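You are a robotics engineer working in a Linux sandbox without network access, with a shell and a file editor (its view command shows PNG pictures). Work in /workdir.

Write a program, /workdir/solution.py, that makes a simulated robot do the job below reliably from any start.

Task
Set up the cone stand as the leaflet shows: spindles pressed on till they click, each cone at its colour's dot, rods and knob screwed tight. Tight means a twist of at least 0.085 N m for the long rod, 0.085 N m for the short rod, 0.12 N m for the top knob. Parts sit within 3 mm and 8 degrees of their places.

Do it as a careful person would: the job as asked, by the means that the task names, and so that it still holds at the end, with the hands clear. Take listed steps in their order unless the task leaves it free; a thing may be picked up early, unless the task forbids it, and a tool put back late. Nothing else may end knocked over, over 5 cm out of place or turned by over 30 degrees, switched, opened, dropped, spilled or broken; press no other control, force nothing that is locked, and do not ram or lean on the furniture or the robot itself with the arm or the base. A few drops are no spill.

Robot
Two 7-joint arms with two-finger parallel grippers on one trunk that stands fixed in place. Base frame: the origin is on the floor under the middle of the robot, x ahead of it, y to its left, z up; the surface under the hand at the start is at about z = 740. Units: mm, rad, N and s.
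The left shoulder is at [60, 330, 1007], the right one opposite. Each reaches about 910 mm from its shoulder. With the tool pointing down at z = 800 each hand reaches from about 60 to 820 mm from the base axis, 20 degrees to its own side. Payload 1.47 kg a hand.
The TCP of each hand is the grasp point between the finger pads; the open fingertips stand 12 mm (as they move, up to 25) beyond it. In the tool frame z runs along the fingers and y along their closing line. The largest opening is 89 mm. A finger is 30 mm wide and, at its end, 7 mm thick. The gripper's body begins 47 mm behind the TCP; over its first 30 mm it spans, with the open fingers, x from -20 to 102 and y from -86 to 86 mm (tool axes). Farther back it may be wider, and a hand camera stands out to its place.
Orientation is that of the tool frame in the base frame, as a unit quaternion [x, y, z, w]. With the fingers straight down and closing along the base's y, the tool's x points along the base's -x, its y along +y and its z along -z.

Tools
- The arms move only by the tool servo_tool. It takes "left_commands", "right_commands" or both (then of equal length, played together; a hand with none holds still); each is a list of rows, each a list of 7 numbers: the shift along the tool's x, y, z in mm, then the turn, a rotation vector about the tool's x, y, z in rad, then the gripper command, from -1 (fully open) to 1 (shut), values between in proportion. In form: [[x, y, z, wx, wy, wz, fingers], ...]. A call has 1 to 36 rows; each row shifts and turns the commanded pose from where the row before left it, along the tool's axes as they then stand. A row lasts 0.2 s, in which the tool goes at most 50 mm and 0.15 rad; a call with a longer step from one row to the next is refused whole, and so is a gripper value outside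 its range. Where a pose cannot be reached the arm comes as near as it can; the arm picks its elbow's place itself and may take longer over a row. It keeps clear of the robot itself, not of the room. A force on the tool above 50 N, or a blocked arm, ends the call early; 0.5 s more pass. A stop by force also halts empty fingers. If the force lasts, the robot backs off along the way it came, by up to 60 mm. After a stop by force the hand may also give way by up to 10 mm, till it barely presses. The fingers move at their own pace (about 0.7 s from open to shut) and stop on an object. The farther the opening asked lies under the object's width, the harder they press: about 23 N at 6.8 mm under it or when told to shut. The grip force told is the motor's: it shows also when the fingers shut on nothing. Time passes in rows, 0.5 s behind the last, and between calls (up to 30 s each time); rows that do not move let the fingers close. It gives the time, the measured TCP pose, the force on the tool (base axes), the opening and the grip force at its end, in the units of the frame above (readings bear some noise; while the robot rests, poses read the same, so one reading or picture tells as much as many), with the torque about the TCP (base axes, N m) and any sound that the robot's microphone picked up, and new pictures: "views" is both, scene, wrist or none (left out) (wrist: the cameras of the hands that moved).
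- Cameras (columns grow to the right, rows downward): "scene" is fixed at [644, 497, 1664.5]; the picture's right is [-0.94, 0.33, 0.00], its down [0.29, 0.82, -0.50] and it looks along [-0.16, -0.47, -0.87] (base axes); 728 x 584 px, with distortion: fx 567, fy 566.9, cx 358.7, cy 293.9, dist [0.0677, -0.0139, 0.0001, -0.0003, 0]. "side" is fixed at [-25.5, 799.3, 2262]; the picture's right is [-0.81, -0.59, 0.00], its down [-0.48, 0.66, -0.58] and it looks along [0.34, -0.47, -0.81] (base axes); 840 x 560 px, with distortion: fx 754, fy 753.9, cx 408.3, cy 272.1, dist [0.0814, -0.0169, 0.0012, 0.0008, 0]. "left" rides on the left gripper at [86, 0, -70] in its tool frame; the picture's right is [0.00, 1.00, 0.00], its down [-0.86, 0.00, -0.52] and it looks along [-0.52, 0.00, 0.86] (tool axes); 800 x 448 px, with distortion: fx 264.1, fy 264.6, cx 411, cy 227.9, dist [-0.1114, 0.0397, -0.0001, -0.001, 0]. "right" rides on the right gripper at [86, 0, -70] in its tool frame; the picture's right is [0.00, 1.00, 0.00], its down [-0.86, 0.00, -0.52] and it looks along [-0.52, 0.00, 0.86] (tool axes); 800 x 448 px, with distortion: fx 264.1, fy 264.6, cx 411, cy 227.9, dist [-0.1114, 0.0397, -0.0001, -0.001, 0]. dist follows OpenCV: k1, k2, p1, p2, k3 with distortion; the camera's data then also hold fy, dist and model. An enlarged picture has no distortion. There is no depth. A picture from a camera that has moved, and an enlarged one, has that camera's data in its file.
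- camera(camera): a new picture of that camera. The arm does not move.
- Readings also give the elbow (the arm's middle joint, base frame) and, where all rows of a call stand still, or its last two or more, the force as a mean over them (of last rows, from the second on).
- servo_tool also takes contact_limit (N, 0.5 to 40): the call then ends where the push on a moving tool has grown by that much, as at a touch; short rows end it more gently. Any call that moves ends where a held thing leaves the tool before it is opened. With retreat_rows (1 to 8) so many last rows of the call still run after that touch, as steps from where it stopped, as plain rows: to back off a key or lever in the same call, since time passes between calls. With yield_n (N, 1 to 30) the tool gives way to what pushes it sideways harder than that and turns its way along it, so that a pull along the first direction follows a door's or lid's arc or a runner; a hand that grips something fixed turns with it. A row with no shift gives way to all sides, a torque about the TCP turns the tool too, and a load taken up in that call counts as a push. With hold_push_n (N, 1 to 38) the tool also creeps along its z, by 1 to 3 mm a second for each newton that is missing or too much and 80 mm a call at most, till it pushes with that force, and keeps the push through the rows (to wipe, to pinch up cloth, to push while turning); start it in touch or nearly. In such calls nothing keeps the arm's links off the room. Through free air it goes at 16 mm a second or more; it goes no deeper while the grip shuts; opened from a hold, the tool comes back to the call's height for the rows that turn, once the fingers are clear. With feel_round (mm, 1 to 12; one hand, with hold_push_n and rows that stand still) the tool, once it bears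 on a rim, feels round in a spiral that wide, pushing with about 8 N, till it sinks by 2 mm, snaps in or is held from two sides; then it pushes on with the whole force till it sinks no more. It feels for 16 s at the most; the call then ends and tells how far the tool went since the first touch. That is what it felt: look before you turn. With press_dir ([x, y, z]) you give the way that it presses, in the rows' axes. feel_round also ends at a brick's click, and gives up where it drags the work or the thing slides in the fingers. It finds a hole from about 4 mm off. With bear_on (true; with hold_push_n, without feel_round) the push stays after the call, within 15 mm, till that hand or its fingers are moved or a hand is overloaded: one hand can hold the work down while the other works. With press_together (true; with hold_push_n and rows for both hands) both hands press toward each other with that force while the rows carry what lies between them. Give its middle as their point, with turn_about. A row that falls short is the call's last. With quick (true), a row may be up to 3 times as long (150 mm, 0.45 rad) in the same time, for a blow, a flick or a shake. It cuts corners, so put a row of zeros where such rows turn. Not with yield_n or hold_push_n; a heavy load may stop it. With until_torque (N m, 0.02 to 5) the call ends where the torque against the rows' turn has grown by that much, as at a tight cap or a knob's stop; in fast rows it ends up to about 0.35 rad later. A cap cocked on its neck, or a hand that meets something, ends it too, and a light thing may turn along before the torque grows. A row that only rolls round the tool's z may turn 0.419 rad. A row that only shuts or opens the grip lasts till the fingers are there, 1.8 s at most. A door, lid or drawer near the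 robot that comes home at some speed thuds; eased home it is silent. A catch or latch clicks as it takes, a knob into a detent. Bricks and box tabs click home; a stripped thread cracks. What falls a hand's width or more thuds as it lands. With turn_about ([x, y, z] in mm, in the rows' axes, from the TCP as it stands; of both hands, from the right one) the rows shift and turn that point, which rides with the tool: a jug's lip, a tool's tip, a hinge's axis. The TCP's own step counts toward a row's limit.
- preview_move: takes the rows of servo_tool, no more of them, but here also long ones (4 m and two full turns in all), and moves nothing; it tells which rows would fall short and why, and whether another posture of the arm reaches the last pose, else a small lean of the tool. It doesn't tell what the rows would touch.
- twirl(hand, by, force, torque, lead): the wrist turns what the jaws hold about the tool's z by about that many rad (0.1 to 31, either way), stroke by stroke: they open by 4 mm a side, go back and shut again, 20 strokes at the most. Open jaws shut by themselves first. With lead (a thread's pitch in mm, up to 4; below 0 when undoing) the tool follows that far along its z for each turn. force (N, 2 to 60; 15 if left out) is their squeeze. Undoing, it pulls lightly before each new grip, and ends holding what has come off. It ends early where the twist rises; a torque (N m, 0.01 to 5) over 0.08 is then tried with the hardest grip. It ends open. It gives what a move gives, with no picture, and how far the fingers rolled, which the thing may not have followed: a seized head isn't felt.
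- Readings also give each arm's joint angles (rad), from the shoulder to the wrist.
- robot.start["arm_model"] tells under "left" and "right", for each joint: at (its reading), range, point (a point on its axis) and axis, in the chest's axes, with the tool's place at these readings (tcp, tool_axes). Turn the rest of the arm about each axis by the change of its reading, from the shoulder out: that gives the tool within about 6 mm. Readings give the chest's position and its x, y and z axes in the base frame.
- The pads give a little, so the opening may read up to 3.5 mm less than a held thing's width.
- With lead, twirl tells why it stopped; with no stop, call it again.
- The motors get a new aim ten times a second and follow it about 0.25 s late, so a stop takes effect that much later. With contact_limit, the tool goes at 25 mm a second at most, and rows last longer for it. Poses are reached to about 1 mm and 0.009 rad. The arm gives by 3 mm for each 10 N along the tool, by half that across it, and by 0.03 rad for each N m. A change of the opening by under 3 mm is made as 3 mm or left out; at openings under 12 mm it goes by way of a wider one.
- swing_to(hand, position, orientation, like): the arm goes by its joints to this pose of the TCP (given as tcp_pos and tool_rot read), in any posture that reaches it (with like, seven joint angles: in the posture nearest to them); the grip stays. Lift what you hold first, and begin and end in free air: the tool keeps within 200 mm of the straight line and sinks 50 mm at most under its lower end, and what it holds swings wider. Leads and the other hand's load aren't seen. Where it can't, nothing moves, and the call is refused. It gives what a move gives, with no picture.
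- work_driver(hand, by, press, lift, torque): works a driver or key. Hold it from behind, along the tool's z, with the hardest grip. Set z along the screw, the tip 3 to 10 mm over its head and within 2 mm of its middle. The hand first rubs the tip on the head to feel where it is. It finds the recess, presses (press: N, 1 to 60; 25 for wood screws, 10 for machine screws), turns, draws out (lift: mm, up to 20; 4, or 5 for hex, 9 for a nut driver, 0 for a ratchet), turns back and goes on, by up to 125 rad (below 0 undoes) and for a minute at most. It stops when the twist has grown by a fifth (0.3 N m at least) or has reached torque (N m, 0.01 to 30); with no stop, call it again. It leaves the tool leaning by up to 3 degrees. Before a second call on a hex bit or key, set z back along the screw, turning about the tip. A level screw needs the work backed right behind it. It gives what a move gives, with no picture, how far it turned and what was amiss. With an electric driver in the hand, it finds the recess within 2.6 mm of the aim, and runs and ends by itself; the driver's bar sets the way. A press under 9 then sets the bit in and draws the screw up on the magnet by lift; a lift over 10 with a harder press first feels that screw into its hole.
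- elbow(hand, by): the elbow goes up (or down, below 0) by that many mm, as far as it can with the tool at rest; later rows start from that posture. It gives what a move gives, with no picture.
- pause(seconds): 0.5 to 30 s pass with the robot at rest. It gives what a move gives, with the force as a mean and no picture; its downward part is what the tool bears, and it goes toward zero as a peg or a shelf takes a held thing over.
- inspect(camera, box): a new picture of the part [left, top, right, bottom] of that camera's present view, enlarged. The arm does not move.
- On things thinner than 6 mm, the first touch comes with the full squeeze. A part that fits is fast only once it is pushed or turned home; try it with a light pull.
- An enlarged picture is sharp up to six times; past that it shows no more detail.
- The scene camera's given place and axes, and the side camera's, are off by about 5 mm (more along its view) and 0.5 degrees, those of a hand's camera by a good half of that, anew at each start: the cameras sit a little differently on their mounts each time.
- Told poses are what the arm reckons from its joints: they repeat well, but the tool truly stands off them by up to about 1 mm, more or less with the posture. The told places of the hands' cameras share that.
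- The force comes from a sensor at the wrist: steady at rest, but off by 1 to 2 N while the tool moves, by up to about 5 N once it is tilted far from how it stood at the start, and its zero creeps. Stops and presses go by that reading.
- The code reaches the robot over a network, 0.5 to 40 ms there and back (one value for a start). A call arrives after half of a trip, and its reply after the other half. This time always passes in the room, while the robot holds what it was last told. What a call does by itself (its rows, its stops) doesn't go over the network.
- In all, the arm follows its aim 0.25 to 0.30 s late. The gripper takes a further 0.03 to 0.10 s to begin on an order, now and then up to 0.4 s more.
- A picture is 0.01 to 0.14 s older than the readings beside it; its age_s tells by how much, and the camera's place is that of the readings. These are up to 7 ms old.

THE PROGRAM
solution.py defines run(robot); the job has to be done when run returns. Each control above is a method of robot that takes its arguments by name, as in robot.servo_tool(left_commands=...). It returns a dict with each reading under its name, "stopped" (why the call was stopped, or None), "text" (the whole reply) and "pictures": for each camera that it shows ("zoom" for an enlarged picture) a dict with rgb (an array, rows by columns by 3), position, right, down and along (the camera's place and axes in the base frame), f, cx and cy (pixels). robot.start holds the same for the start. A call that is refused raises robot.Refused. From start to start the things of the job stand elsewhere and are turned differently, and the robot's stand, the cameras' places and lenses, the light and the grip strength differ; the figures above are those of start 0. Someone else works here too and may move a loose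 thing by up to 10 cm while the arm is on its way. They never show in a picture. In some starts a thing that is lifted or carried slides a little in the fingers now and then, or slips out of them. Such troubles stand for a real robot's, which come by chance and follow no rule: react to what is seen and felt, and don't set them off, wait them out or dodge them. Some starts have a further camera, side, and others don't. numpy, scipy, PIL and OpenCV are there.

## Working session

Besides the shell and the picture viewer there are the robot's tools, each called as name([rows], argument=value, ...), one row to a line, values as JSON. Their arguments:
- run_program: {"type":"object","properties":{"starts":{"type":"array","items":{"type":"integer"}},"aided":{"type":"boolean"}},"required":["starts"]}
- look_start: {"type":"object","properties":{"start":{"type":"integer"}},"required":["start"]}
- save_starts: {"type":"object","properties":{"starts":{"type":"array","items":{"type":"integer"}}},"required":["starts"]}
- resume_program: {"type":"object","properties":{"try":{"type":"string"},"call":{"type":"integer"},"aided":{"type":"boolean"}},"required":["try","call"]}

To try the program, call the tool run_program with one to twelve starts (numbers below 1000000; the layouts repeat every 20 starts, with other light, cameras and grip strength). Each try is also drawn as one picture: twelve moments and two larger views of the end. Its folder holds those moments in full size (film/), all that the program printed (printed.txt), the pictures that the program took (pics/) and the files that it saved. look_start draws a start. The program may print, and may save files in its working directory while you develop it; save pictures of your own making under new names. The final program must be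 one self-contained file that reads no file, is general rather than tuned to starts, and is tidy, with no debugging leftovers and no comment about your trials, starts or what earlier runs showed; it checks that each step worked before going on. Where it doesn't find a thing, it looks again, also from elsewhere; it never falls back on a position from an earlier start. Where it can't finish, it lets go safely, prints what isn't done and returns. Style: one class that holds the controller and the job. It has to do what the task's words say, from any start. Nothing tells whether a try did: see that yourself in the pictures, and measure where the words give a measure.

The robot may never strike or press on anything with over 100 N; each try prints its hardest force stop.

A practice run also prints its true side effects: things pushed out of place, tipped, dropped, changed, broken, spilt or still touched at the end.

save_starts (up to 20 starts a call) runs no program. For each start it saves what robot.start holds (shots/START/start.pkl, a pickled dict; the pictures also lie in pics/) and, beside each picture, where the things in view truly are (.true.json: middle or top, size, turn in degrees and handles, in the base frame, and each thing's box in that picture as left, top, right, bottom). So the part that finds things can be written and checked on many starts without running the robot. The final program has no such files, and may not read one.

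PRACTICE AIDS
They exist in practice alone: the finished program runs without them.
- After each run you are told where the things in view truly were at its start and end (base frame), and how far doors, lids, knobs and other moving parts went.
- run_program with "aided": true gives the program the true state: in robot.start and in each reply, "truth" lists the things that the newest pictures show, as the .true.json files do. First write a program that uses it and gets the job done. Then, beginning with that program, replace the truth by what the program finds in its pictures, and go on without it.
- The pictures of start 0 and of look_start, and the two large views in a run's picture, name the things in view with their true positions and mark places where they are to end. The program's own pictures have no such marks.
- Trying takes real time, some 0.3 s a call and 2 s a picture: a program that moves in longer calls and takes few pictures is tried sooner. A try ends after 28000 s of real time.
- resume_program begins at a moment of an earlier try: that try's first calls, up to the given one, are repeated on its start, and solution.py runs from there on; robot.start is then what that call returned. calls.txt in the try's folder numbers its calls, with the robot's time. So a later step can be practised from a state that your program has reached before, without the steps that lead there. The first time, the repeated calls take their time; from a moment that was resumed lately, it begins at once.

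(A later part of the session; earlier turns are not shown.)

```bash
cd /workdir && ls runs | tail -20 && cat runs/051_start12/printed.txt | tail -40; W=150 ./lg 051_start12 | head -120
```

```text
047_start8
048_start60
048_start61
048_start62
048_start63
048_start64
048_start65
048_start77
049_start66
049_start67
049_start68
049_start69
049_start70
049_start71
049_start72
050_start11
050_start12
050_start6
050_start9
051_start12
Trouble: resumed.
Trouble: the fingers missed the knob.
Trouble: the fingers missed the knob.
Trouble: the fingers missed the knob.
Trouble: the fingers missed the knob.
Trouble: the fingers missed the knob.
Trouble: the fingers missed the knob.
Trouble: the fingers missed the knob.
Not done: knob.
calls 2584 views 426 real 843
!!!!! MISHAP 1473 resumed
===== recover 1473
1474 swing r [689.2,-247.6,894.8] F [0.6,0.3,0.6] Tz 0.03 o 0.0 j [0.1,0.6,0.0,1.4,-0.0,1.1,-0.0] t 1919
1475 swing r [688.9,-246.6,995.1] F [0.6,0.4,0.8] Tz 0.02 o 0.0 j [0.1,0.6,0.0,1.1,-0.0,1.4,-0.0] t 1920
1476 swing r [633.6,-180.7,1015.3] F [0.6,0.5,0.5] Tz 0.02 o 0.0 j [0.2,0.3,0.0,1.6,-0.0,1.1,0.2] t 1922
1477 swing r [578.6,-114.5,1036.1] F [0.2,0.2,0.8] Tz 0.02 o 0.0 j [0.3,0.0,0.1,1.9,-0.1,0.8,0.5] t 1923
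1480 swing r [567.9,-107.7,1037.2] F [0.3,0.4,0.7] Tz 0.01 o 0.0 j [0.3,-0.1,0.1,2.2,-0.0,0.5,0.5] t 1926
1483 swing r [567.6,-63.6,1036.7] F [0.5,0.7,1.1] Tz -0.04 o 0.0 j [0.6,0.1,0.0,1.9,-0.6,0.9,0.9] t 1929
  settle knob [218,219] play 1.5 d [ 1.2 -0.3  0.1] axis [-0.08,0.13,0.99] score 0.19 
===== survey 1485
1486 swing r [511.7,-165.3,1044.9] F [0.3,0.3,0.8] Tz 0.0 o 0.0 j [0.5,-0.2,-0.0,2.1,-0.3,1.0,0.5] t 1932
1487 swing r [455.3,-268.2,1052.4] F [0.6,0.4,0.8] Tz 0.0 o 0.0 j [0.2,-0.4,0.0,2.2,-0.1,1.2,0.2] t 1933
1488 swing r [399.2,-369.9,1060.0] F [-0.1,0.4,0.4] Tz 0.02 o 0.0 j [-0.1,-0.5,-0.0,2.2,-0.0,1.4,-0.1] t 1934
1490 swing l [498.1,261.2,1038.7] F [-0.9,-0.2,-1.4] Tz -0.01 o 46.4 j [0.2,-0.3,0.0,2.2,-0.0,1.1,0.1] t 1936
1491 swing l [595.8,151.9,1017.6] F [-0.2,-0.1,-1.0] Tz 0.0 o 46.4 j [0.2,0.0,0.1,2.0,-0.2,0.8,0.4] t 1937
1492 swing l [693.4,44.2,994.7] F [-0.6,-0.6,-0.5] Tz 0.05 o 46.4 j [0.5,0.4,0.0,1.6,-0.4,0.6,0.8] t 1939
1493 swing l [693.6,44.7,969.4] F [-0.8,-0.2,-0.9] Tz 0.01 o 46.4 j [0.5,0.4,-0.0,1.6,-0.4,0.6,0.8] t 1940
1496 swing l [693.4,45.0,994.5] F [-0.6,-0.1,-0.6] Tz 0.0 o 46.4 j [0.5,0.4,0.0,1.6,-0.4,0.6,0.8] t 1942
1497 swing l [693.5,150.4,995.1] F [-0.9,-0.3,-1.4] Tz 0.03 o 46.4 j [0.3,0.3,0.0,1.8,-0.3,0.5,0.5] t 1943
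1498 swing l [693.0,253.8,995.0] F [-0.9,-0.4,-1.1] Tz 0.03 o 46.4 j [0.1,0.2,0.0,1.9,-0.2,0.4,0.3] t 1945
1499 swing l [693.1,254.4,968.4] F [-0.6,-0.2,-1.2] Tz 0.02 o 46.4 j [0.1,0.2,0.0,2.0,-0.2,0.4,0.3] t 1946
1502 swing l [634.3,274.4,983.2] F [-0.9,0.0,-1.4] Tz 0.0 o 46.4 j [0.1,0.2,0.0,1.9,-0.0,0.8,0.1] t 1949
1505 swing l [634.0,274.6,995.3] F [-0.7,-0.4,-1.0] Tz 0.01 o 46.4 j [0.1,0.1,0.0,1.9,-0.0,0.8,0.1] t 1951
1506 swing l [634.0,169.2,995.4] F [-1.0,0.3,-0.8] Tz -0.01 o 46.4 j [0.3,0.2,0.0,1.8,-0.1,0.9,0.3] t 1952
1507 swing l [634.5,64.4,995.2] F [-0.9,-0.2,-0.4] Tz 0.01 o 46.4 j [0.4,0.4,0.1,1.6,-0.2,1.0,0.6] t 1953
1508 swing l [634.1,64.2,983.8] F [-0.8,-0.2,-1.1] Tz 0.0 o 46.4 j [0.4,0.4,0.1,1.6,-0.2,0.9,0.6] t 1954
1511 swing l [633.8,64.4,995.2] F [-0.7,-0.1,-1.3] Tz 0.0 o 46.4 j [0.4,0.4,0.1,1.6,-0.2,1.0,0.6] t 1956
1512 swing l [517.9,44.3,995.0] F [-0.9,-0.2,-1.1] Tz 0.0 o 46.4 j [0.6,0.1,0.0,1.9,-0.2,1.0,0.7] t 1957
1513 swing l [518.6,44.1,987.1] F [-1.1,0.0,-0.9] Tz 0.0 o 46.4 j [0.6,0.1,0.0,1.9,-0.2,0.9,0.7] t 1958
1516 swing l [518.7,147.8,987.3] F [-0.8,-0.3,-1.0] Tz 0.01 o 46.4 j [0.5,-0.1,-0.1,2.1,-0.1,0.9,0.5] t 1960
1517 swing l [518.3,254.1,986.9] F [-0.7,-0.1,-1.4] Tz 0.0 o 46.4 j [0.2,-0.2,-0.0,2.2,-0.1,0.9,0.2] t 1962
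1520 swing l [411.4,273.4,993.8] F [-0.9,-0.2,-1.3] Tz 0.0 o 46.4 j [0.2,-0.5,-0.0,2.5,-0.0,1.1,0.2] t 1965
1523 swing l [410.9,169.4,994.1] F [-0.6,-0.1,-1.2] Tz 0.0 o 46.4 j [0.5,-0.4,-0.0,2.4,-0.1,1.0,0.5] t 1968
1524 swing l [410.8,64.9,993.7] F [-0.9,-0.2,-1.0] Tz 0.0 o 46.4 j [0.7,-0.2,-0.0,2.2,-0.1,1.0,0.7] t 1969
1527 swing l [411.0,65.3,994.6] F [-0.9,-0.2,-0.9] Tz 0.0 o 46.4 j [0.7,-0.2,-0.0,2.2,-0.1,1.0,0.7] t 1972
1528 swing l [481.0,7.1,994.4] F [-0.6,-0.2,-1.1] Tz 0.01 o 46.4 j [0.7,0.0,0.0,2.0,-0.2,0.8,0.8] t 1973
1529 swing l [551.5,-50.7,994.6] F [-0.8,-0.6,-0.8] Tz 0.06 o 46.4 j [0.7,0.2,0.0,1.9,-0.3,0.7,1.0] t 1974
1530 swing l [551.3,-51.0,975.1] F [-0.5,-0.2,-1.2] Tz 0.02 o 46.4 j [0.7,0.2,0.0,1.9,-0.3,0.6,1.0] t 1975
1533 swing l [551.4,-51.0,994.7] F [-0.6,0.1,-1.4] Tz 0.01 o 46.4 j [0.7,0.2,0.0,1.9,-0.3,0.6,1.0] t 1977
1534 swing l [639.2,-49.0,997.1] F [-0.7,-0.1,-1.2] Tz 0.01 o 46.4 j [0.6,0.7,0.0,1.0,0.1,1.3,0.6] t 1978
1537 swing l [546.1,-61.5,995.8] F [-0.4,-0.2,-1.3] Tz 0.01 o 46.4 j [0.7,0.4,0.0,1.5,0.0,1.1,0.7] t 1981
1538 swing l [453.4,-74.5,994.9] F [-0.8,0.0,-1.4] Tz 0.01 o 46.4 j [0.8,0.2,0.0,1.8,-0.1,1.0,0.9] t 1982
1539 swing l [453.3,-74.2,991.2] F [-0.8,-0.2,-1.3] Tz 0.01 o 46.4 j [0.8,0.2,0.0,1.8,-0.1,1.0,0.9] t 1983
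1542 swing l [453.6,-74.2,994.8] F [-0.6,-0.2,-1.2] Tz 0.01 o 46.4 j [0.8,0.2,0.0,1.8,-0.1,1.0,0.9] t 1985
1543 swing l [551.8,3.5,994.5] F [-0.7,0.2,-0.9] Tz 0.0 o 46.4 j [0.7,0.2,-0.0,1.9,-0.2,0.8,0.8] t 1986
1544 swing l [649.9,80.7,994.2] F [-0.8,-0.1,-1.3] Tz 0.01 o 46.4 j [0.4,0.2,0.0,1.9,-0.5,0.5,0.8] t 1987
1545 swing l [747.6,156.6,995.6] F [-1.4,-0.1,-1.5] Tz -0.01 o 46.4 j [0.2,0.4,0.0,1.7,-0.8,0.3,0.9] t 1988
1546 swing l [748.0,157.6,963.9] F [-1.1,0.1,-1.0] Tz -0.02 o 46.4 j [0.2,0.4,0.0,1.8,-0.9,0.3,1.0] t 1989
1549 swing l [730.2,235.6,965.9] F [-0.6,-0.1,-0.6] Tz 0.01 o 46.4 j [0.0,0.4,0.1,1.9,-1.0,0.3,1.0] t 1991
1550 swing l [713.1,315.0,968.1] F [-1.2,0.0,-1.6] Tz -0.04 o 46.4 j [-0.1,0.3,0.1,2.0,-1.1,0.3,0.9] t 1992
1553 swing l [608.9,332.0,999.1] F [-0.6,-0.1,-0.8] Tz -0.01 o 46.4 j [-0.0,-0.1,0.0,2.2,-0.3,0.5,0.2] t 1995
1554 swing l [504.5,351.3,1029.6] F [-0.9,-0.1,-1.1] Tz -0.01 o 46.4 j [0.0,-0.3,-0.0,2.3,-0.1,0.9,0.0] t 1996
1555 swing l [399.9,370.2,1059.9] F [-0.8,0.3,-1.4] Tz -0.01 o 46.4 j [-0.1,-0.5,-0.0,2.2,-0.0,1.4,-0.1] t 1998
1557 swing r [497.5,-318.3,1038.4] F [0.8,0.8,1.1] Tz 0.0 o 0.0 j [0.0,-0.3,0.0,2.2,-0.0,1.1,-0.0] t 2000
1558 swing r [595.1,-268.2,1017.0] F [0.6,0.5,1.4] Tz -0.01 o 0.0 j [0.0,-0.1,0.1,2.1,-0.1,0.7,0.1] t 2002
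1559 swing r [692.4,-216.1,995.4] F [0.2,0.0,1.5] Tz 0.02 o 0.0 j [0.2,0.2,0.0,1.9,-0.2,0.5,0.4] t 2003
1560 swing r [692.9,-215.8,968.5] F [0.5,0.3,0.8] Tz -0.01 o 0.0 j [0.2,0.3,-0.0,1.9,-0.3,0.4,0.4] t 2004
1563 swing r [692.9,-215.8,994.5] F [1.3,0.1,1.1] Tz 0.0 o 0.0 j [0.2,0.2,0.0,1.9,-0.2,0.5,0.4] t 2006
1564 swing r [693.1,-320.5,994.0] F [0.5,0.4,1.2] Tz -0.01 o 0.0 j [-0.0,0.2,0.0,2.0,-0.0,0.4,0.0] t 2008
1565 swing r [692.9,-425.8,995.0] F [0.9,0.3,1.0] Tz -0.02 o 0.0 j [-0.2,0.2,0.0,1.9,0.2,0.4,-0.3] t 2009
1566 swing r [693.5,-425.3,968.8] F [0.7,0.4,1.3] Tz 0.0 o 0.0 j [-0.2,0.2,0.0,2.0,0.2,0.4,-0.3] t 2010
1569 swing r [634.3,-446.3,982.9] F [1.1,0.8,0.2] Tz -0.02 o 0.0 j [-0.2,0.2,-0.0,1.9,0.1,0.8,-0.3] t 2012
1572 swing r [634.1,-445.8,995.4] F [0.7,0.6,0.9] Tz 0.0 o 0.0 j [-0.2,0.2,-0.0,1.8,0.1,0.9,-0.3] t 2014
1573 swing r [634.1,-341.5,995.5] F [0.5,0.5,0.9] Tz 0.0 o 0.0 j [-0.1,0.1,0.1,1.9,-0.0,0.8,-0.0] t 2016
1574 swing r [634.3,-235.9,994.9] F [0.7,0.4,0.9] Tz 0.01 o 0.0 j [0.2,0.2,-0.0,1.9,-0.1,0.9,0.2] t 2017
1575 swing r [633.9,-235.5,983.4] F [0.7,0.4,1.0] Tz 0.0 o 0.0 j [0.2,0.2,-0.0,1.9,-0.1,0.8,0.2] t 2019
1578 swing r [633.9,-235.7,995.1] F [0.5,0.3,1.0] Tz 0.0 o 0.0 j [0.2,0.2,-0.0,1.9,-0.1,0.9,0.2] t 2021
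1579 swing r [518.3,-215.1,994.9] F [0.2,0.4,0.8] Tz 0.01 o 0.0 j [0.2,-0.2,0.0,2.2,-0.1,0.9,0.3] t 2022
1580 swing r [518.9,-215.0,987.9] F [0.6,0.3,1.0] Tz 0.01 o 0.0 j [0.2,-0.2,0.0,2.2,-0.1,0.9,0.3] t 2023
1583 swing r [518.8,-319.3,987.4] F [0.7,0.6,0.5] Tz 0.0 o 0.0 j [0.0,-0.2,0.0,2.3,-0.0,0.9,0.0] t 2026
1584 swing r [518.7,-425.2,987.5] F [1.0,0.8,0.6] Tz 0.0 o 0.0 j [-0.2,-0.2,-0.0,2.2,0.1,0.9,-0.3] t 2027
1587 swing r [411.4,-444.5,994.0] F [0.9,0.3,0.6] Tz 0.01 o 0.0 j [-0.3,-0.5,-0.0,2.4,0.0,1.0,-0.4] t 2029
1590 swing r [412.0,-340.2,993.8] F [0.6,0.2,0.9] Tz 0.02 o 0.0 j [-0.0,-0.5,0.0,2.5,0.0,1.0,-0.0] t 2032
1591 swing r [410.8,-235.4,993.9] F [0.8,0.6,0.1] Tz 0.01 o 0.0 j [0.3,-0.5,0.0,2.4,-0.0,1.0,0.3] t 2033
1594 swing r [410.9,-236.0,995.0] F [1.1,0.4,0.5] Tz 0.0 o 0.0 j [0.3,-0.5,0.0,2.4,-0.0,1.0,0.3] t 2035
1595 swing r [480.9,-178.5,995.4] F [0.5,0.5,0.5] Tz 0.0 o 0.0 j [0.4,-0.3,0.0,2.4,-0.0,0.8,0.4] t 2036
1596 swing r [551.2,-120.3,994.7] F [0.2,0.0,0.6] Tz 0.02 o 0.0 j [0.3,-0.1,0.1,2.2,-0.1,0.5,0.5] t 2037
1597 swing r [551.5,-120.5,974.2] F [0.7,0.4,1.0] Tz 0.02 o 0.0 j [0.3,-0.1,0.1,2.3,-0.1,0.5,0.6] t 2038
1600 swing r [551.1,-120.3,994.6] F [0.4,0.3,0.2] Tz 0.01 o 0.0 j [0.3,-0.1,0.1,2.2,-0.1,0.5,0.5] t 2040
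1601 swing r [638.9,-122.2,997.3] F [0.4,0.6,0.3] Tz 0.03 o 0.0 j [0.3,0.4,0.1,1.5,0.1,1.1,0.3] t 2042
1604 swing r [546.1,-110.1,996.2] F [0.7,0.0,0.6] Tz 0.04 o 0.0 j [0.3,0.1,0.1,1.9,0.1,1.0,0.4] t 2045
1605 swing r [453.5,-96.5,994.5] F [0.6,0.4,0.7] Tz 0.02 o 0.0 j [0.5,-0.2,0.0,2.2,0.0,0.9,0.6] t 2046
1606 swing r [453.8,-96.6,991.6] F [1.0,0.3,0.8] Tz 0.03 o 0.0 j [0.5,-0.2,0.0,2.2,0.0,0.9,0.6] t 2047
1609 swing r [455.3,-96.4,994.9] F [0.5,0.5,0.8] Tz 0.02 o 0.0 j [0.5,-0.2,0.0,2.2,0.0,0.9,0.6] t 2049
1610 swing r [551.7,-173.3,994.6] F [0.7,0.3,0.6] Tz 0.0 o 0.0 j [0.4,-0.1,-0.1,2.2,-0.1,0.7,0.5] t 2050
1611 swing r [649.6,-250.2,994.7] F [0.5,0.2,0.8] Tz 0.01 o 0.0 j [0.3,0.1,-0.2,2.1,-0.1,0.4,0.3] t 2052
1612 swing r [747.3,-328.4,995.1] F [0.8,0.7,0.7] Tz -0.08 o 0.0 j [0.1,0.3,-0.1,1.9,-0.0,0.1,0.0] t 2053
1613 swing r [748.0,-327.5,963.9] F [0.6,0.2,1.2] Tz 0.0 o 0.0 j [0.1,0.4,-0.1,2.0,0.0,0.0,0.0] t 2054
1616 swing r [730.6,-405.6,966.4] F [-0.4,0.0,0.5] Tz 0.03 o 0.0 j [0.0,0.3,-0.1,2.0,-0.1,0.0,-0.1] t 2056
1617 swing r [712.9,-484.6,968.1] F [0.4,1.8,1.0] Tz -0.16 o 0.0 j [-0.0,0.3,-0.2,2.0,-0.1,-0.0,-0.2] t 2057
  plate [658.  -85.5 754. ] -0.042 trays 2 walls 2
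    knob  [ 687.2 -248.6  765.4] [0.03,-0.03,-1.0] 0.70 
===== 1619 knob real 112 
  plan right left [ 687.2 -248.6  765.4] [0.03,-0.03,-1.0] cost 41.0 {'spin': 3.32,'lean': 0.0,'narrow': 0.0} lean 0 
1620 servo r [713.8,-485.9,968.6] F [0.5,0.3,1.0] Tz -0.04 o 45.6 j -0.175 t 2090
1621 swing r [699.1,-365.9,898.1] F [1.3,0.2,1.7] Tz -0.01 o 45.6 j [-0.0,0.4,-0.0,1.9,-0.3,0.5,0.0] t 2091
1622 swing r [684.8,-247.6,827.7] F [0.9,0.2,0.6] Tz 0.02 o 45.6 j [0.1,0.7,0.0,1.5,-0.0,0.9,-0.0] t 2093
  settle knob [246] play 0.0 d [ 0.1  0.1 -0. ] axis [0.03,-0.03,-1.0] score 0.78 
1625 servo r [685.7,-245.8,828.1] F [0.7,0.4,0.6] Tz 0.03 o 45.6 j 0.0 t 2096
1626 servo r [685.9,-246.5,828.0] F [0.8,0.1,0.4] Tz 0.02 o 45.6 j -0.01 t 2097
1627 servo r [684.5,-246.9,828.0] F [1.1,0.3,0.7] Tz 0.01 o 45.6 j -0.002 t 2097
1628 servo r [686.4,-248.4,779.1] F [0.9,-0.1,0.8] Tz 0.02 o 45.6 j 0.0 t 2100 cont=5
1629 servo r [686.6,-248.3,780.2] F [1.2,0.4,1.4] Tz 0.0 o 24.0 j 0.0 t 2101
1630 servo r [686.1,-248.4,779.7] F [0.7,0.1,0.5] Tz 0.01 o 46.0 j 0.0 t 2102
1631 servo r [684.2,-246.6,827.4] F [0.9,0.1,0.5] Tz 0.02 o 46.0 j 0.0 t 2103
!!!!! MISHAP 1631 the fingers missed the knob
===== recover 1631
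1632 swing r [684.0,-246.4,911.3] F [1.3,0.3,0.3] Tz 0.01 o 46.0 j [0.1,0.6,0.0,1.4,-0.0,1.1,-0.0] t 2104
1633 swing r [684.8,-246.8,995.0] F [0.8,0.3,0.6] Tz 0.01 o 46.0 j [0.1,0.5,0.0,1.2,-0.0,1.3,-0.0] t 2106
1634 swing r [631.0,-180.5,1015.6] F [0.7,0.3,0.7] Tz 0.01 o 46.0 j [0.2,0.2,0.0,1.7,-0.0,1.1,0.2] t 2107
1635 swing r [579.1,-114.2,1036.0] F [0.6,0.3,0.6] Tz 0.03 o 46.0 j [0.3,0.0,0.1,1.9,-0.1,0.8,0.5] t 2108
1638 swing r [567.4,-107.5,1037.0] F [0.8,0.4,1.0] Tz 0.01 o 46.0 j [0.3,-0.1,0.1,2.2,-0.0,0.5,0.5] t 2111
1641 swing r [568.0,-63.2,1036.8] F [0.9,0.4,1.1] Tz -0.02 o 46.0 j [0.6,0.1,0.0,1.9,-0.6,0.9,0.9] t 2114
  settle knob [248,249] play 1.5 d [ 2.8 -0.8 -1.4] axis [-0.15,0.1,0.98] score 0.20 
===== survey 1643
1644 swing r [511.9,-166.1,1044.9] F [0.9,0.0,0.6] Tz 0.01 o 46.0 j [0.5,-0.2,-0.1,2.1,-0.3,1.0,0.5] t 2116
1645 swing r [456.6,-267.3,1051.9] F [1.1,0.5,0.5] Tz -0.01 o 46.0 j [0.2,-0.4,0.0,2.2,-0.1,1.1,0.2] t 2118
1646 swing r [400.6,-369.5,1060.0] F [0.9,-0.4,0.7] Tz 0.02 o 46.0 j [-0.1,-0.5,-0.0,2.2,0.0,1.4,-0.1] t 2120
1648 swing l [497.7,262.5,1037.8] F [-1.1,0.1,-1.1] Tz -0.02 o 46.4 j [0.2,-0.3,0.0,2.2,-0.0,1.1,0.1] t 2123
1649 swing l [595.0,152.9,1016.6] F [-1.4,-0.4,-0.7] Tz 0.01 o 46.4 j [0.2,0.0,0.1,2.0,-0.2,0.8,0.4] t 2124
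```

```bash
cd /workdir && W=150 ./lg 051_start12 | grep -B4 "MISHAP" | grep -v swing | head -60; sed -n 1,130p src/c_base.py
```

```text
!!!!! MISHAP 1473 resumed
--
1628 servo r [686.4,-248.4,779.1] F [0.9,-0.1,0.8] Tz 0.02 o 45.6 j 0.0 t 2100 cont=5
1629 servo r [686.6,-248.3,780.2] F [1.2,0.4,1.4] Tz 0.0 o 24.0 j 0.0 t 2101
1630 servo r [686.1,-248.4,779.7] F [0.7,0.1,0.5] Tz 0.01 o 46.0 j 0.0 t 2102
1631 servo r [684.2,-246.6,827.4] F [0.9,0.1,0.5] Tz 0.02 o 46.0 j 0.0 t 2103
!!!!! MISHAP 1631 the fingers missed the knob
--
1786 servo r [688.0,-248.2,779.4] F [1.3,-0.2,1.0] Tz 0.01 o 46.0 j -0.042 t 2288 cont=5
1787 servo r [688.0,-248.3,779.7] F [1.6,-0.5,2.1] Tz 0.01 o 24.0 j -0.042 t 2289
1788 servo r [687.9,-248.3,779.6] F [1.5,0.2,0.5] Tz 0.01 o 46.4 j -0.042 t 2290
1789 servo r [686.8,-248.7,826.0] F [1.3,0.0,0.5] Tz 0.01 o 46.4 j -0.042 t 2291
!!!!! MISHAP 1789 the fingers missed the knob
--
1943 servo r [686.9,-248.2,779.6] F [0.8,0.2,1.3] Tz 0.01 o 46.4 j -0.04 t 2473 cont=5
1944 servo r [687.0,-248.2,779.8] F [0.7,0.0,1.4] Tz 0.01 o 24.0 j -0.04 t 2474
1945 servo r [687.0,-248.2,779.8] F [0.8,0.1,1.2] Tz 0.0 o 46.0 j -0.04 t 2475
1946 servo r [685.9,-248.6,826.0] F [1.2,0.0,0.9] Tz 0.01 o 46.0 j -0.04 t 2476
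!!!!! MISHAP 1946 the fingers missed the knob
--
2101 servo r [687.0,-248.1,779.7] F [0.8,0.0,1.5] Tz 0.0 o 46.0 j -0.042 t 2657 cont=5
2102 servo r [686.9,-248.1,779.6] F [1.2,0.1,1.5] Tz 0.0 o 24.0 j -0.042 t 2658
2103 servo r [686.9,-248.1,779.6] F [1.1,-0.3,1.2] Tz 0.0 o 46.4 j -0.042 t 2659
2104 servo r [686.5,-248.4,825.2] F [0.9,-0.3,0.5] Tz -0.01 o 46.4 j -0.042 t 2660
!!!!! MISHAP 2104 the fingers missed the knob
--
2261 servo r [687.8,-247.8,778.9] F [0.9,-0.4,1.7] Tz -0.01 o 46.4 j -0.04 t 2843 cont=5
2262 servo r [687.8,-247.7,779.1] F [1.0,-0.2,2.0] Tz -0.01 o 24.4 j -0.04 t 2844
2263 servo r [687.8,-247.7,779.1] F [1.1,0.0,1.7] Tz -0.01 o 46.4 j -0.04 t 2846
2264 servo r [687.6,-247.9,826.1] F [0.6,-0.2,1.4] Tz -0.02 o 46.4 j -0.04 t 2846
!!!!! MISHAP 2264 the fingers missed the knob
--
2421 servo r [687.2,-247.9,779.5] F [1.0,-0.4,1.9] Tz -0.02 o 46.4 j -0.037 t 3035 cont=5
2422 servo r [687.2,-247.8,779.3] F [0.8,-0.6,2.0] Tz -0.02 o 24.4 j -0.037 t 3036
2423 servo r [687.2,-247.8,779.3] F [0.6,-0.6,1.8] Tz -0.01 o 46.4 j -0.037 t 3037
2424 servo r [686.8,-248.1,827.1] F [0.7,-0.4,1.9] Tz -0.01 o 46.4 j -0.037 t 3038
!!!!! MISHAP 2424 the fingers missed the knob
--
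2577 servo r [687.8,-246.9,779.5] F [0.4,-0.7,1.9] Tz -0.02 o 46.4 j -0.04 t 3225 cont=5
2578 servo r [687.9,-246.8,780.0] F [0.3,-0.7,2.7] Tz -0.03 o 23.6 j -0.04 t 3226
2579 servo r [687.8,-247.2,779.9] F [0.4,-0.9,2.3] Tz -0.02 o 46.0 j -0.033 t 3227
2580 servo r [687.5,-247.1,826.2] F [0.3,-1.0,1.6] Tz -0.03 o 46.0 j -0.035 t 3228
!!!!! MISHAP 2580 the fingers missed the knob


class ConeStand:
    """The controller and the job."""

    def __init__(self, robot):
        self.robot = robot
        self.now = dict(robot.start)
        self.lens = {hand: robot.start["pictures"][hand] for hand in SIDES}
        self.fix = {hand: np.zeros(6) for hand in SIDES}
        self.white = {hand: np.full(3, 220.0) for hand in SIDES}
        self.jaws = {hand: -1.0 for hand in SIDES}
        self.aim = {hand: self.pose(hand) for hand in SIDES}
        self.holds = {hand: None for hand in SIDES}
        self.world = Record(plate=part("plate", [560, 0, 740 + PLATE_THICK], yaw=0.0),
                            trays=[], walls=[], easel=np.zeros((0, 3)), pegs=[], loose=[], mistaken=[], blocked=[])
        self.steps = []
        self.clicked = False

    # ------------------------------------------------------------ moving

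    def call(self, tool, **arguments):
        reply = getattr(self.robot, tool)(**arguments)
        self.now.update(reply)
        self.clicked |= any(line.startswith("heard") and "snap" in line for line in reply["text"].splitlines())
        return reply

    def pose(self, hand):
        axes = Rotation.from_quat(self.now[hand + "_tool_rot"]).as_matrix()
        return np.array(self.now[hand + "_tcp_pos"], float), axes

    def opening(self, hand):
        return self.now[hand + "_opening"]

    def roll(self, hand):
        return -SIDES[hand] * self.now[hand + "_joint angles"][6]

    def in_hand(self, hand):
        return carried(self.holds[hand], *self.pose(hand))

    def check_holds(self):
        for hand, hold in self.holds.items():
            if hold and self.opening(hand) < max(FULL_OPENING * (1 - self.jaws[hand]) / 2 + 1, 0.4 * hold.width):
                self.holds[hand] = None
                raise Mishap(f"the {hold.kind} slipped out of the fingers")

    def still(self, hand, count):
        return [[0.0] * 6 + [self.jaws[hand]] for _ in range(count)]

    def servo(self, hand, rows, **options):
        for first in range(0, len(rows), 36):
            batch = rows[first:first + 36]
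            reply = self.call("servo_tool", views="none", **{hand + "_commands": batch}, **options)
            self.follow_aim(hand, batch, bool(reply["stopped"]) or "hold_push_n" in options)
            self.check_holds()
            if reply["stopped"]:
                break
        return reply

    def follow_aim(self, hand, rows, broken_off):
        """Keeps track of the commanded pose, which the tool only follows to within its joints' play."""
        position, axes = self.aim[hand]
        path = [(position, axes)]
        for row in rows:
            position, axes = position + axes @ row[:3], axes @ turn(row[3:6])
            path.append((position, axes))
        told, told_axes = self.pose(hand)
        if broken_off:
            position, axes = min(path, key=lambda p: norm(p[0] - told) + 200 * norm(p[1] - told_axes))
            way = path[-1][0] - path[0][0]
            way = unit(way) if norm(way) > 0.1 else axes[:, 2]
            position = position + way * (way @ (told - position))
        off, off_turn = told - position, turn_vector(told_axes @ axes.T)
        share = 0.3 if norm(path[-1][0] - path[0][0]) > 25 else 0.0
        self.aim[hand] = (position + off * (1 if norm(off) > 3 else share),
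                          turn(off_turn * (1 if norm(off_turn) > 0.02 else share / 3)) @ axes)

    def move(self, hand, position, axes=None, step=30.0, **options):
        """A short, straight move."""
        start, start_axes = self.aim[hand]
        shift = start_axes.T @ (position - start)
        rotation = np.zeros(3) if axes is None else turn_vector(start_axes.T @ axes)
        count = int(max(norm(shift) / step, norm(rotation) / 0.14)) + 1
        steps = [np.r_[shift @ turn(rotation * i / count), rotation] / count for i in range(count)]
        return self.servo(hand, [[*row.tolist(), self.jaws[hand]] for row in steps], **options)

    def shift(self, hand, by, **options):
        return self.move(hand, self.aim[hand][0] + by, **options)

    def move_exactly(self, hand, position, axes):
        self.move(hand, position, axes)
        for _ in range(2):
            told, told_axes = self.pose(hand)
            if norm(position - told) > 0.25 or norm(axes - told_axes) > 0.006:
                self.shift(hand, position - told, axes=axes @ told_axes.T @ self.aim[hand][1])

    def feel_along(self, hand, goal, enough, limit=4):
        """Goes gently straight toward a goal till it meets something. Gives whether it got within some distance of it.

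        A stop farther off is tried again, as the force reading wavers while the tool moves.
        """
        way = unit(goal - self.pose(hand)[0])
        for _ in range(3):
            reply = self.shift(hand, way * (way @ (goal - self.pose(hand)[0])), step=4, contact_limit=limit)
            if not reply["stopped"] or way @ (goal - self.pose(hand)[0]) <= enough:
                return True
        return False

    def lift(self, hand, height):
        """Lifts the held part with a light pull. Gives whether it came free."""
        return self.feel_along(hand, self.pose(hand)[0] + UP * height, 3, limit=6)

    def swing_arm(self, hand, stop):
        """A move by the joints that keeps the elbow up."""
        position, axes = stop_pose(hand, stop)
        like, roll = posture(hand, position, axes), -SIDES[hand] * stop[2]
        if wrist_locks(like):
            like[4:] = 0, 0, roll
        else:
            like[6] = np.clip(roll + wrapped(like[6] - roll), -3, 3)
        try:
            self.call("swing_to", hand=hand, position=position.tolist(), like=like.tolist(),
                      orientation=Rotation.from_matrix(axes).as_quat().tolist())
            self.aim[hand] = self.pose(hand)
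            self.check_holds()
        except self.robot.Refused:
            self.move(hand, position, axes)

    def obstacles(self, hand=None, but=None):
        """Points on all that a hand might run into; on the other hand too if it's said which one moves."""
```

```bash
cd /workdir && wc -l src/*.py && grep -n "def \|^class " src/b_arm.py src/c_base.py src/d_job.py
```

```text
   467 src/a_vision.py
   327 src/a_wfind.py
   348 src/b_arm.py
   225 src/c_base.py
   648 src/d_job.py
  2015 total
src/b_arm.py:19:def shoulder(hand):
src/b_arm.py:23:def tool_down(yaw, lean=0.0):
src/b_arm.py:28:def tip_length(opening):
src/b_arm.py:33:def neutral_frame(hand, position, z):
src/b_arm.py:40:def roll_of(hand, position, axes):
src/b_arm.py:47:def spare_reach(hand, position, axes):
src/b_arm.py:53:def posture(hand, position, axes):
src/b_arm.py:72:def wrist_locks(joints):
src/b_arm.py:77:def gripper_boxes(opening):
src/b_arm.py:87:def box_corners(boxes):
src/b_arm.py:92:def hand_surface(position, axes, opening):
src/b_arm.py:99:def clearance(position, axes, opening, hold, cloud):
src/b_arm.py:117:def strain(hand, position, axes):
src/b_arm.py:129:def squeeze(room):
src/b_arm.py:134:def stop_pose(hand, stop):
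src/b_arm.py:140:def stops_along(route, step):
src/b_arm.py:151:def raised(hand, stop, height):
src/b_arm.py:162:def routes(hand, start, goal, lowest, detours):
src/b_arm.py:172:def vantage(hand, target, eye, yaw):
src/b_arm.py:203:def grasp(tip, axes, width, room, covered):
src/b_arm.py:211:def top_grasp(thing, spin, lean, tips=0.0, narrow=0):
src/b_arm.py:221:def foot_grasp(thing, spin, lean, narrow=0):
src/b_arm.py:229:def leaves_top_free(kind, cover, pitch):
src/b_arm.py:234:def side_grasp(thing, floor, way, pitch, rock, cover, lift, narrow=0):
src/b_arm.py:255:def grasp_styles(thing, floor, lean):
src/b_arm.py:267:    def cost_of(way, pitch, rock, cover, lift):
src/b_arm.py:279:def approach(thing, grip):
src/b_arm.py:284:def hover_over(thing, grip):
src/b_arm.py:290:def hold_of(thing, position, axes):
src/b_arm.py:303:def upright_pose(hold, foot, spin):
src/b_arm.py:309:def sighting_pose(position, axes, height):
src/b_arm.py:333:def entry_of(kind):
src/b_arm.py:347:class Mishap(Exception):
src/c_base.py:3:class ConeStand:
src/c_base.py:6:    def __init__(self, robot):
src/c_base.py:22:    def call(self, tool, **arguments):
src/c_base.py:28:    def pose(self, hand):
src/c_base.py:32:    def opening(self, hand):
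src/c_base.py:35:    def roll(self, hand):
src/c_base.py:38:    def in_hand(self, hand):
src/c_base.py:41:    def check_holds(self):
src/c_base.py:47:    def still(self, hand, count):
src/c_base.py:50:    def servo(self, hand, rows, **options):
src/c_base.py:60:    def follow_aim(self, hand, rows, broken_off):
src/c_base.py:78:    def move(self, hand, position, axes=None, step=30.0, **options):
src/c_base.py:87:    def shift(self, hand, by, **options):
src/c_base.py:90:    def move_exactly(self, hand, position, axes):
src/c_base.py:97:    def feel_along(self, hand, goal, enough, limit=4):
src/c_base.py:109:    def lift(self, hand, height):
src/c_base.py:113:    def swing_arm(self, hand, stop):
src/c_base.py:129:    def obstacles(self, hand=None, but=None):
src/c_base.py:138:    def plan_route(self, hand, position, axes):
src/c_base.py:149:        def shortfall(stop):
src/c_base.py:172:    def travel(self, hand, position, axes):
src/c_base.py:183:    def park(self, hand):
src/c_base.py:188:    def set_jaws(self, hand, opening):
src/c_base.py:192:    def let_go(self, hand, opening):
src/c_base.py:198:    def look(self, hand, points, margin=12):
src/c_base.py:212:    def enlarge(self, hand, box):
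src/c_base.py:216:    def view_of(self, hand, picture, opening, fix):
src/d_job.py:2:    def look_at(self, hand, thing, margin=10):
src/d_job.py:5:    def go_to_see(self, hand, target, eye, yaw=np.pi):
src/d_job.py:13:    def wide_view(self, hand):
src/d_job.py:19:    def find_plate(self, hand):
src/d_job.py:34:    def calibrate(self, hand):
src/d_job.py:52:    def dot_colours(self, views):
src/d_job.py:59:    def survey(self, lost=None, resting=None):
src/d_job.py:78:    def seated(self, step, seat):
src/d_job.py:84:    def find_on_seat(self, step):
src/d_job.py:96:    def to_do(self):
src/d_job.py:99:    def seat_of(self, step):
src/d_job.py:102:    def turn_to_place(self, step, spoke):
src/d_job.py:106:    def plan_seating(self, hand, hold, step):
src/d_job.py:113:        def cost(spin):
src/d_job.py:124:    def plan_pick(self, hand, thing, lean):
src/d_job.py:152:    def plan_fetch(self, step):
src/d_job.py:176:    def blocker_of(self, thing):
src/d_job.py:187:    def can_seat(self, hand, step):
src/d_job.py:194:    def plan_handover(self, giver, lean):
src/d_job.py:224:    def close_on(self, hand, thing, grip, away):
src/d_job.py:241:    def sight_part(self, hand, thing, play, hinge=None):
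src/d_job.py:247:            def room(shift):
src/d_job.py:257:    def pick(self, hand, thing, style, lean):
src/d_job.py:284:    def hand_over(self, giver, lean):
src/d_job.py:301:    def plan_put_down(self, hand):
src/d_job.py:324:    def put_down(self, hand):
src/d_job.py:335:    def take(self, hand, thing, style, lean):
src/d_job.py:343:    def set_aside(self, thing):
src/d_job.py:353:    def fetch(self, step):
src/d_job.py:381:    def sight_seat(self, hand, step):
src/d_job.py:405:    def rise_over(self, hand, seat):
src/d_job.py:408:    def push(self, hand, force):
src/d_job.py:421:    def feel_round(self, hand, force, rows):
src/d_job.py:425:    def press_home(self, hand, seat):
src/d_job.py:437:    def twist(self, hand):
src/d_job.py:440:    def tighten(self, hand, twist, zero):
src/d_job.py:448:    def roll_to(self, hand, roll, step, **options):
src/d_job.py:454:    def screw_tight(self, hand, seat, least, aim):
src/d_job.py:477:    def twirl_tight(self, hand, twist):
src/d_job.py:484:    def lower(self, hand, seat, enough):
src/d_job.py:488:    def slip_on(self, hand, step):
src/d_job.py:508:    def withdraw(self, hand, kind, seat):
src/d_job.py:515:    def fasten(self, hand, step, seat):
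src/d_job.py:526:    def leave_seated(self, hand, step, seat):
src/d_job.py:551:    def fit(self, step, resting):
src/d_job.py:569:    def empty_hands(self):
src/d_job.py:574:    def recover(self, step):
src/d_job.py:585:    def list_steps(self, colours):
src/d_job.py:598:    def get_ready(self):
src/d_job.py:603:    def work(self):
src/d_job.py:621:    def check_stand(self):
src/d_job.py:636:    def run(self):
src/d_job.py:647:def run(robot):
```

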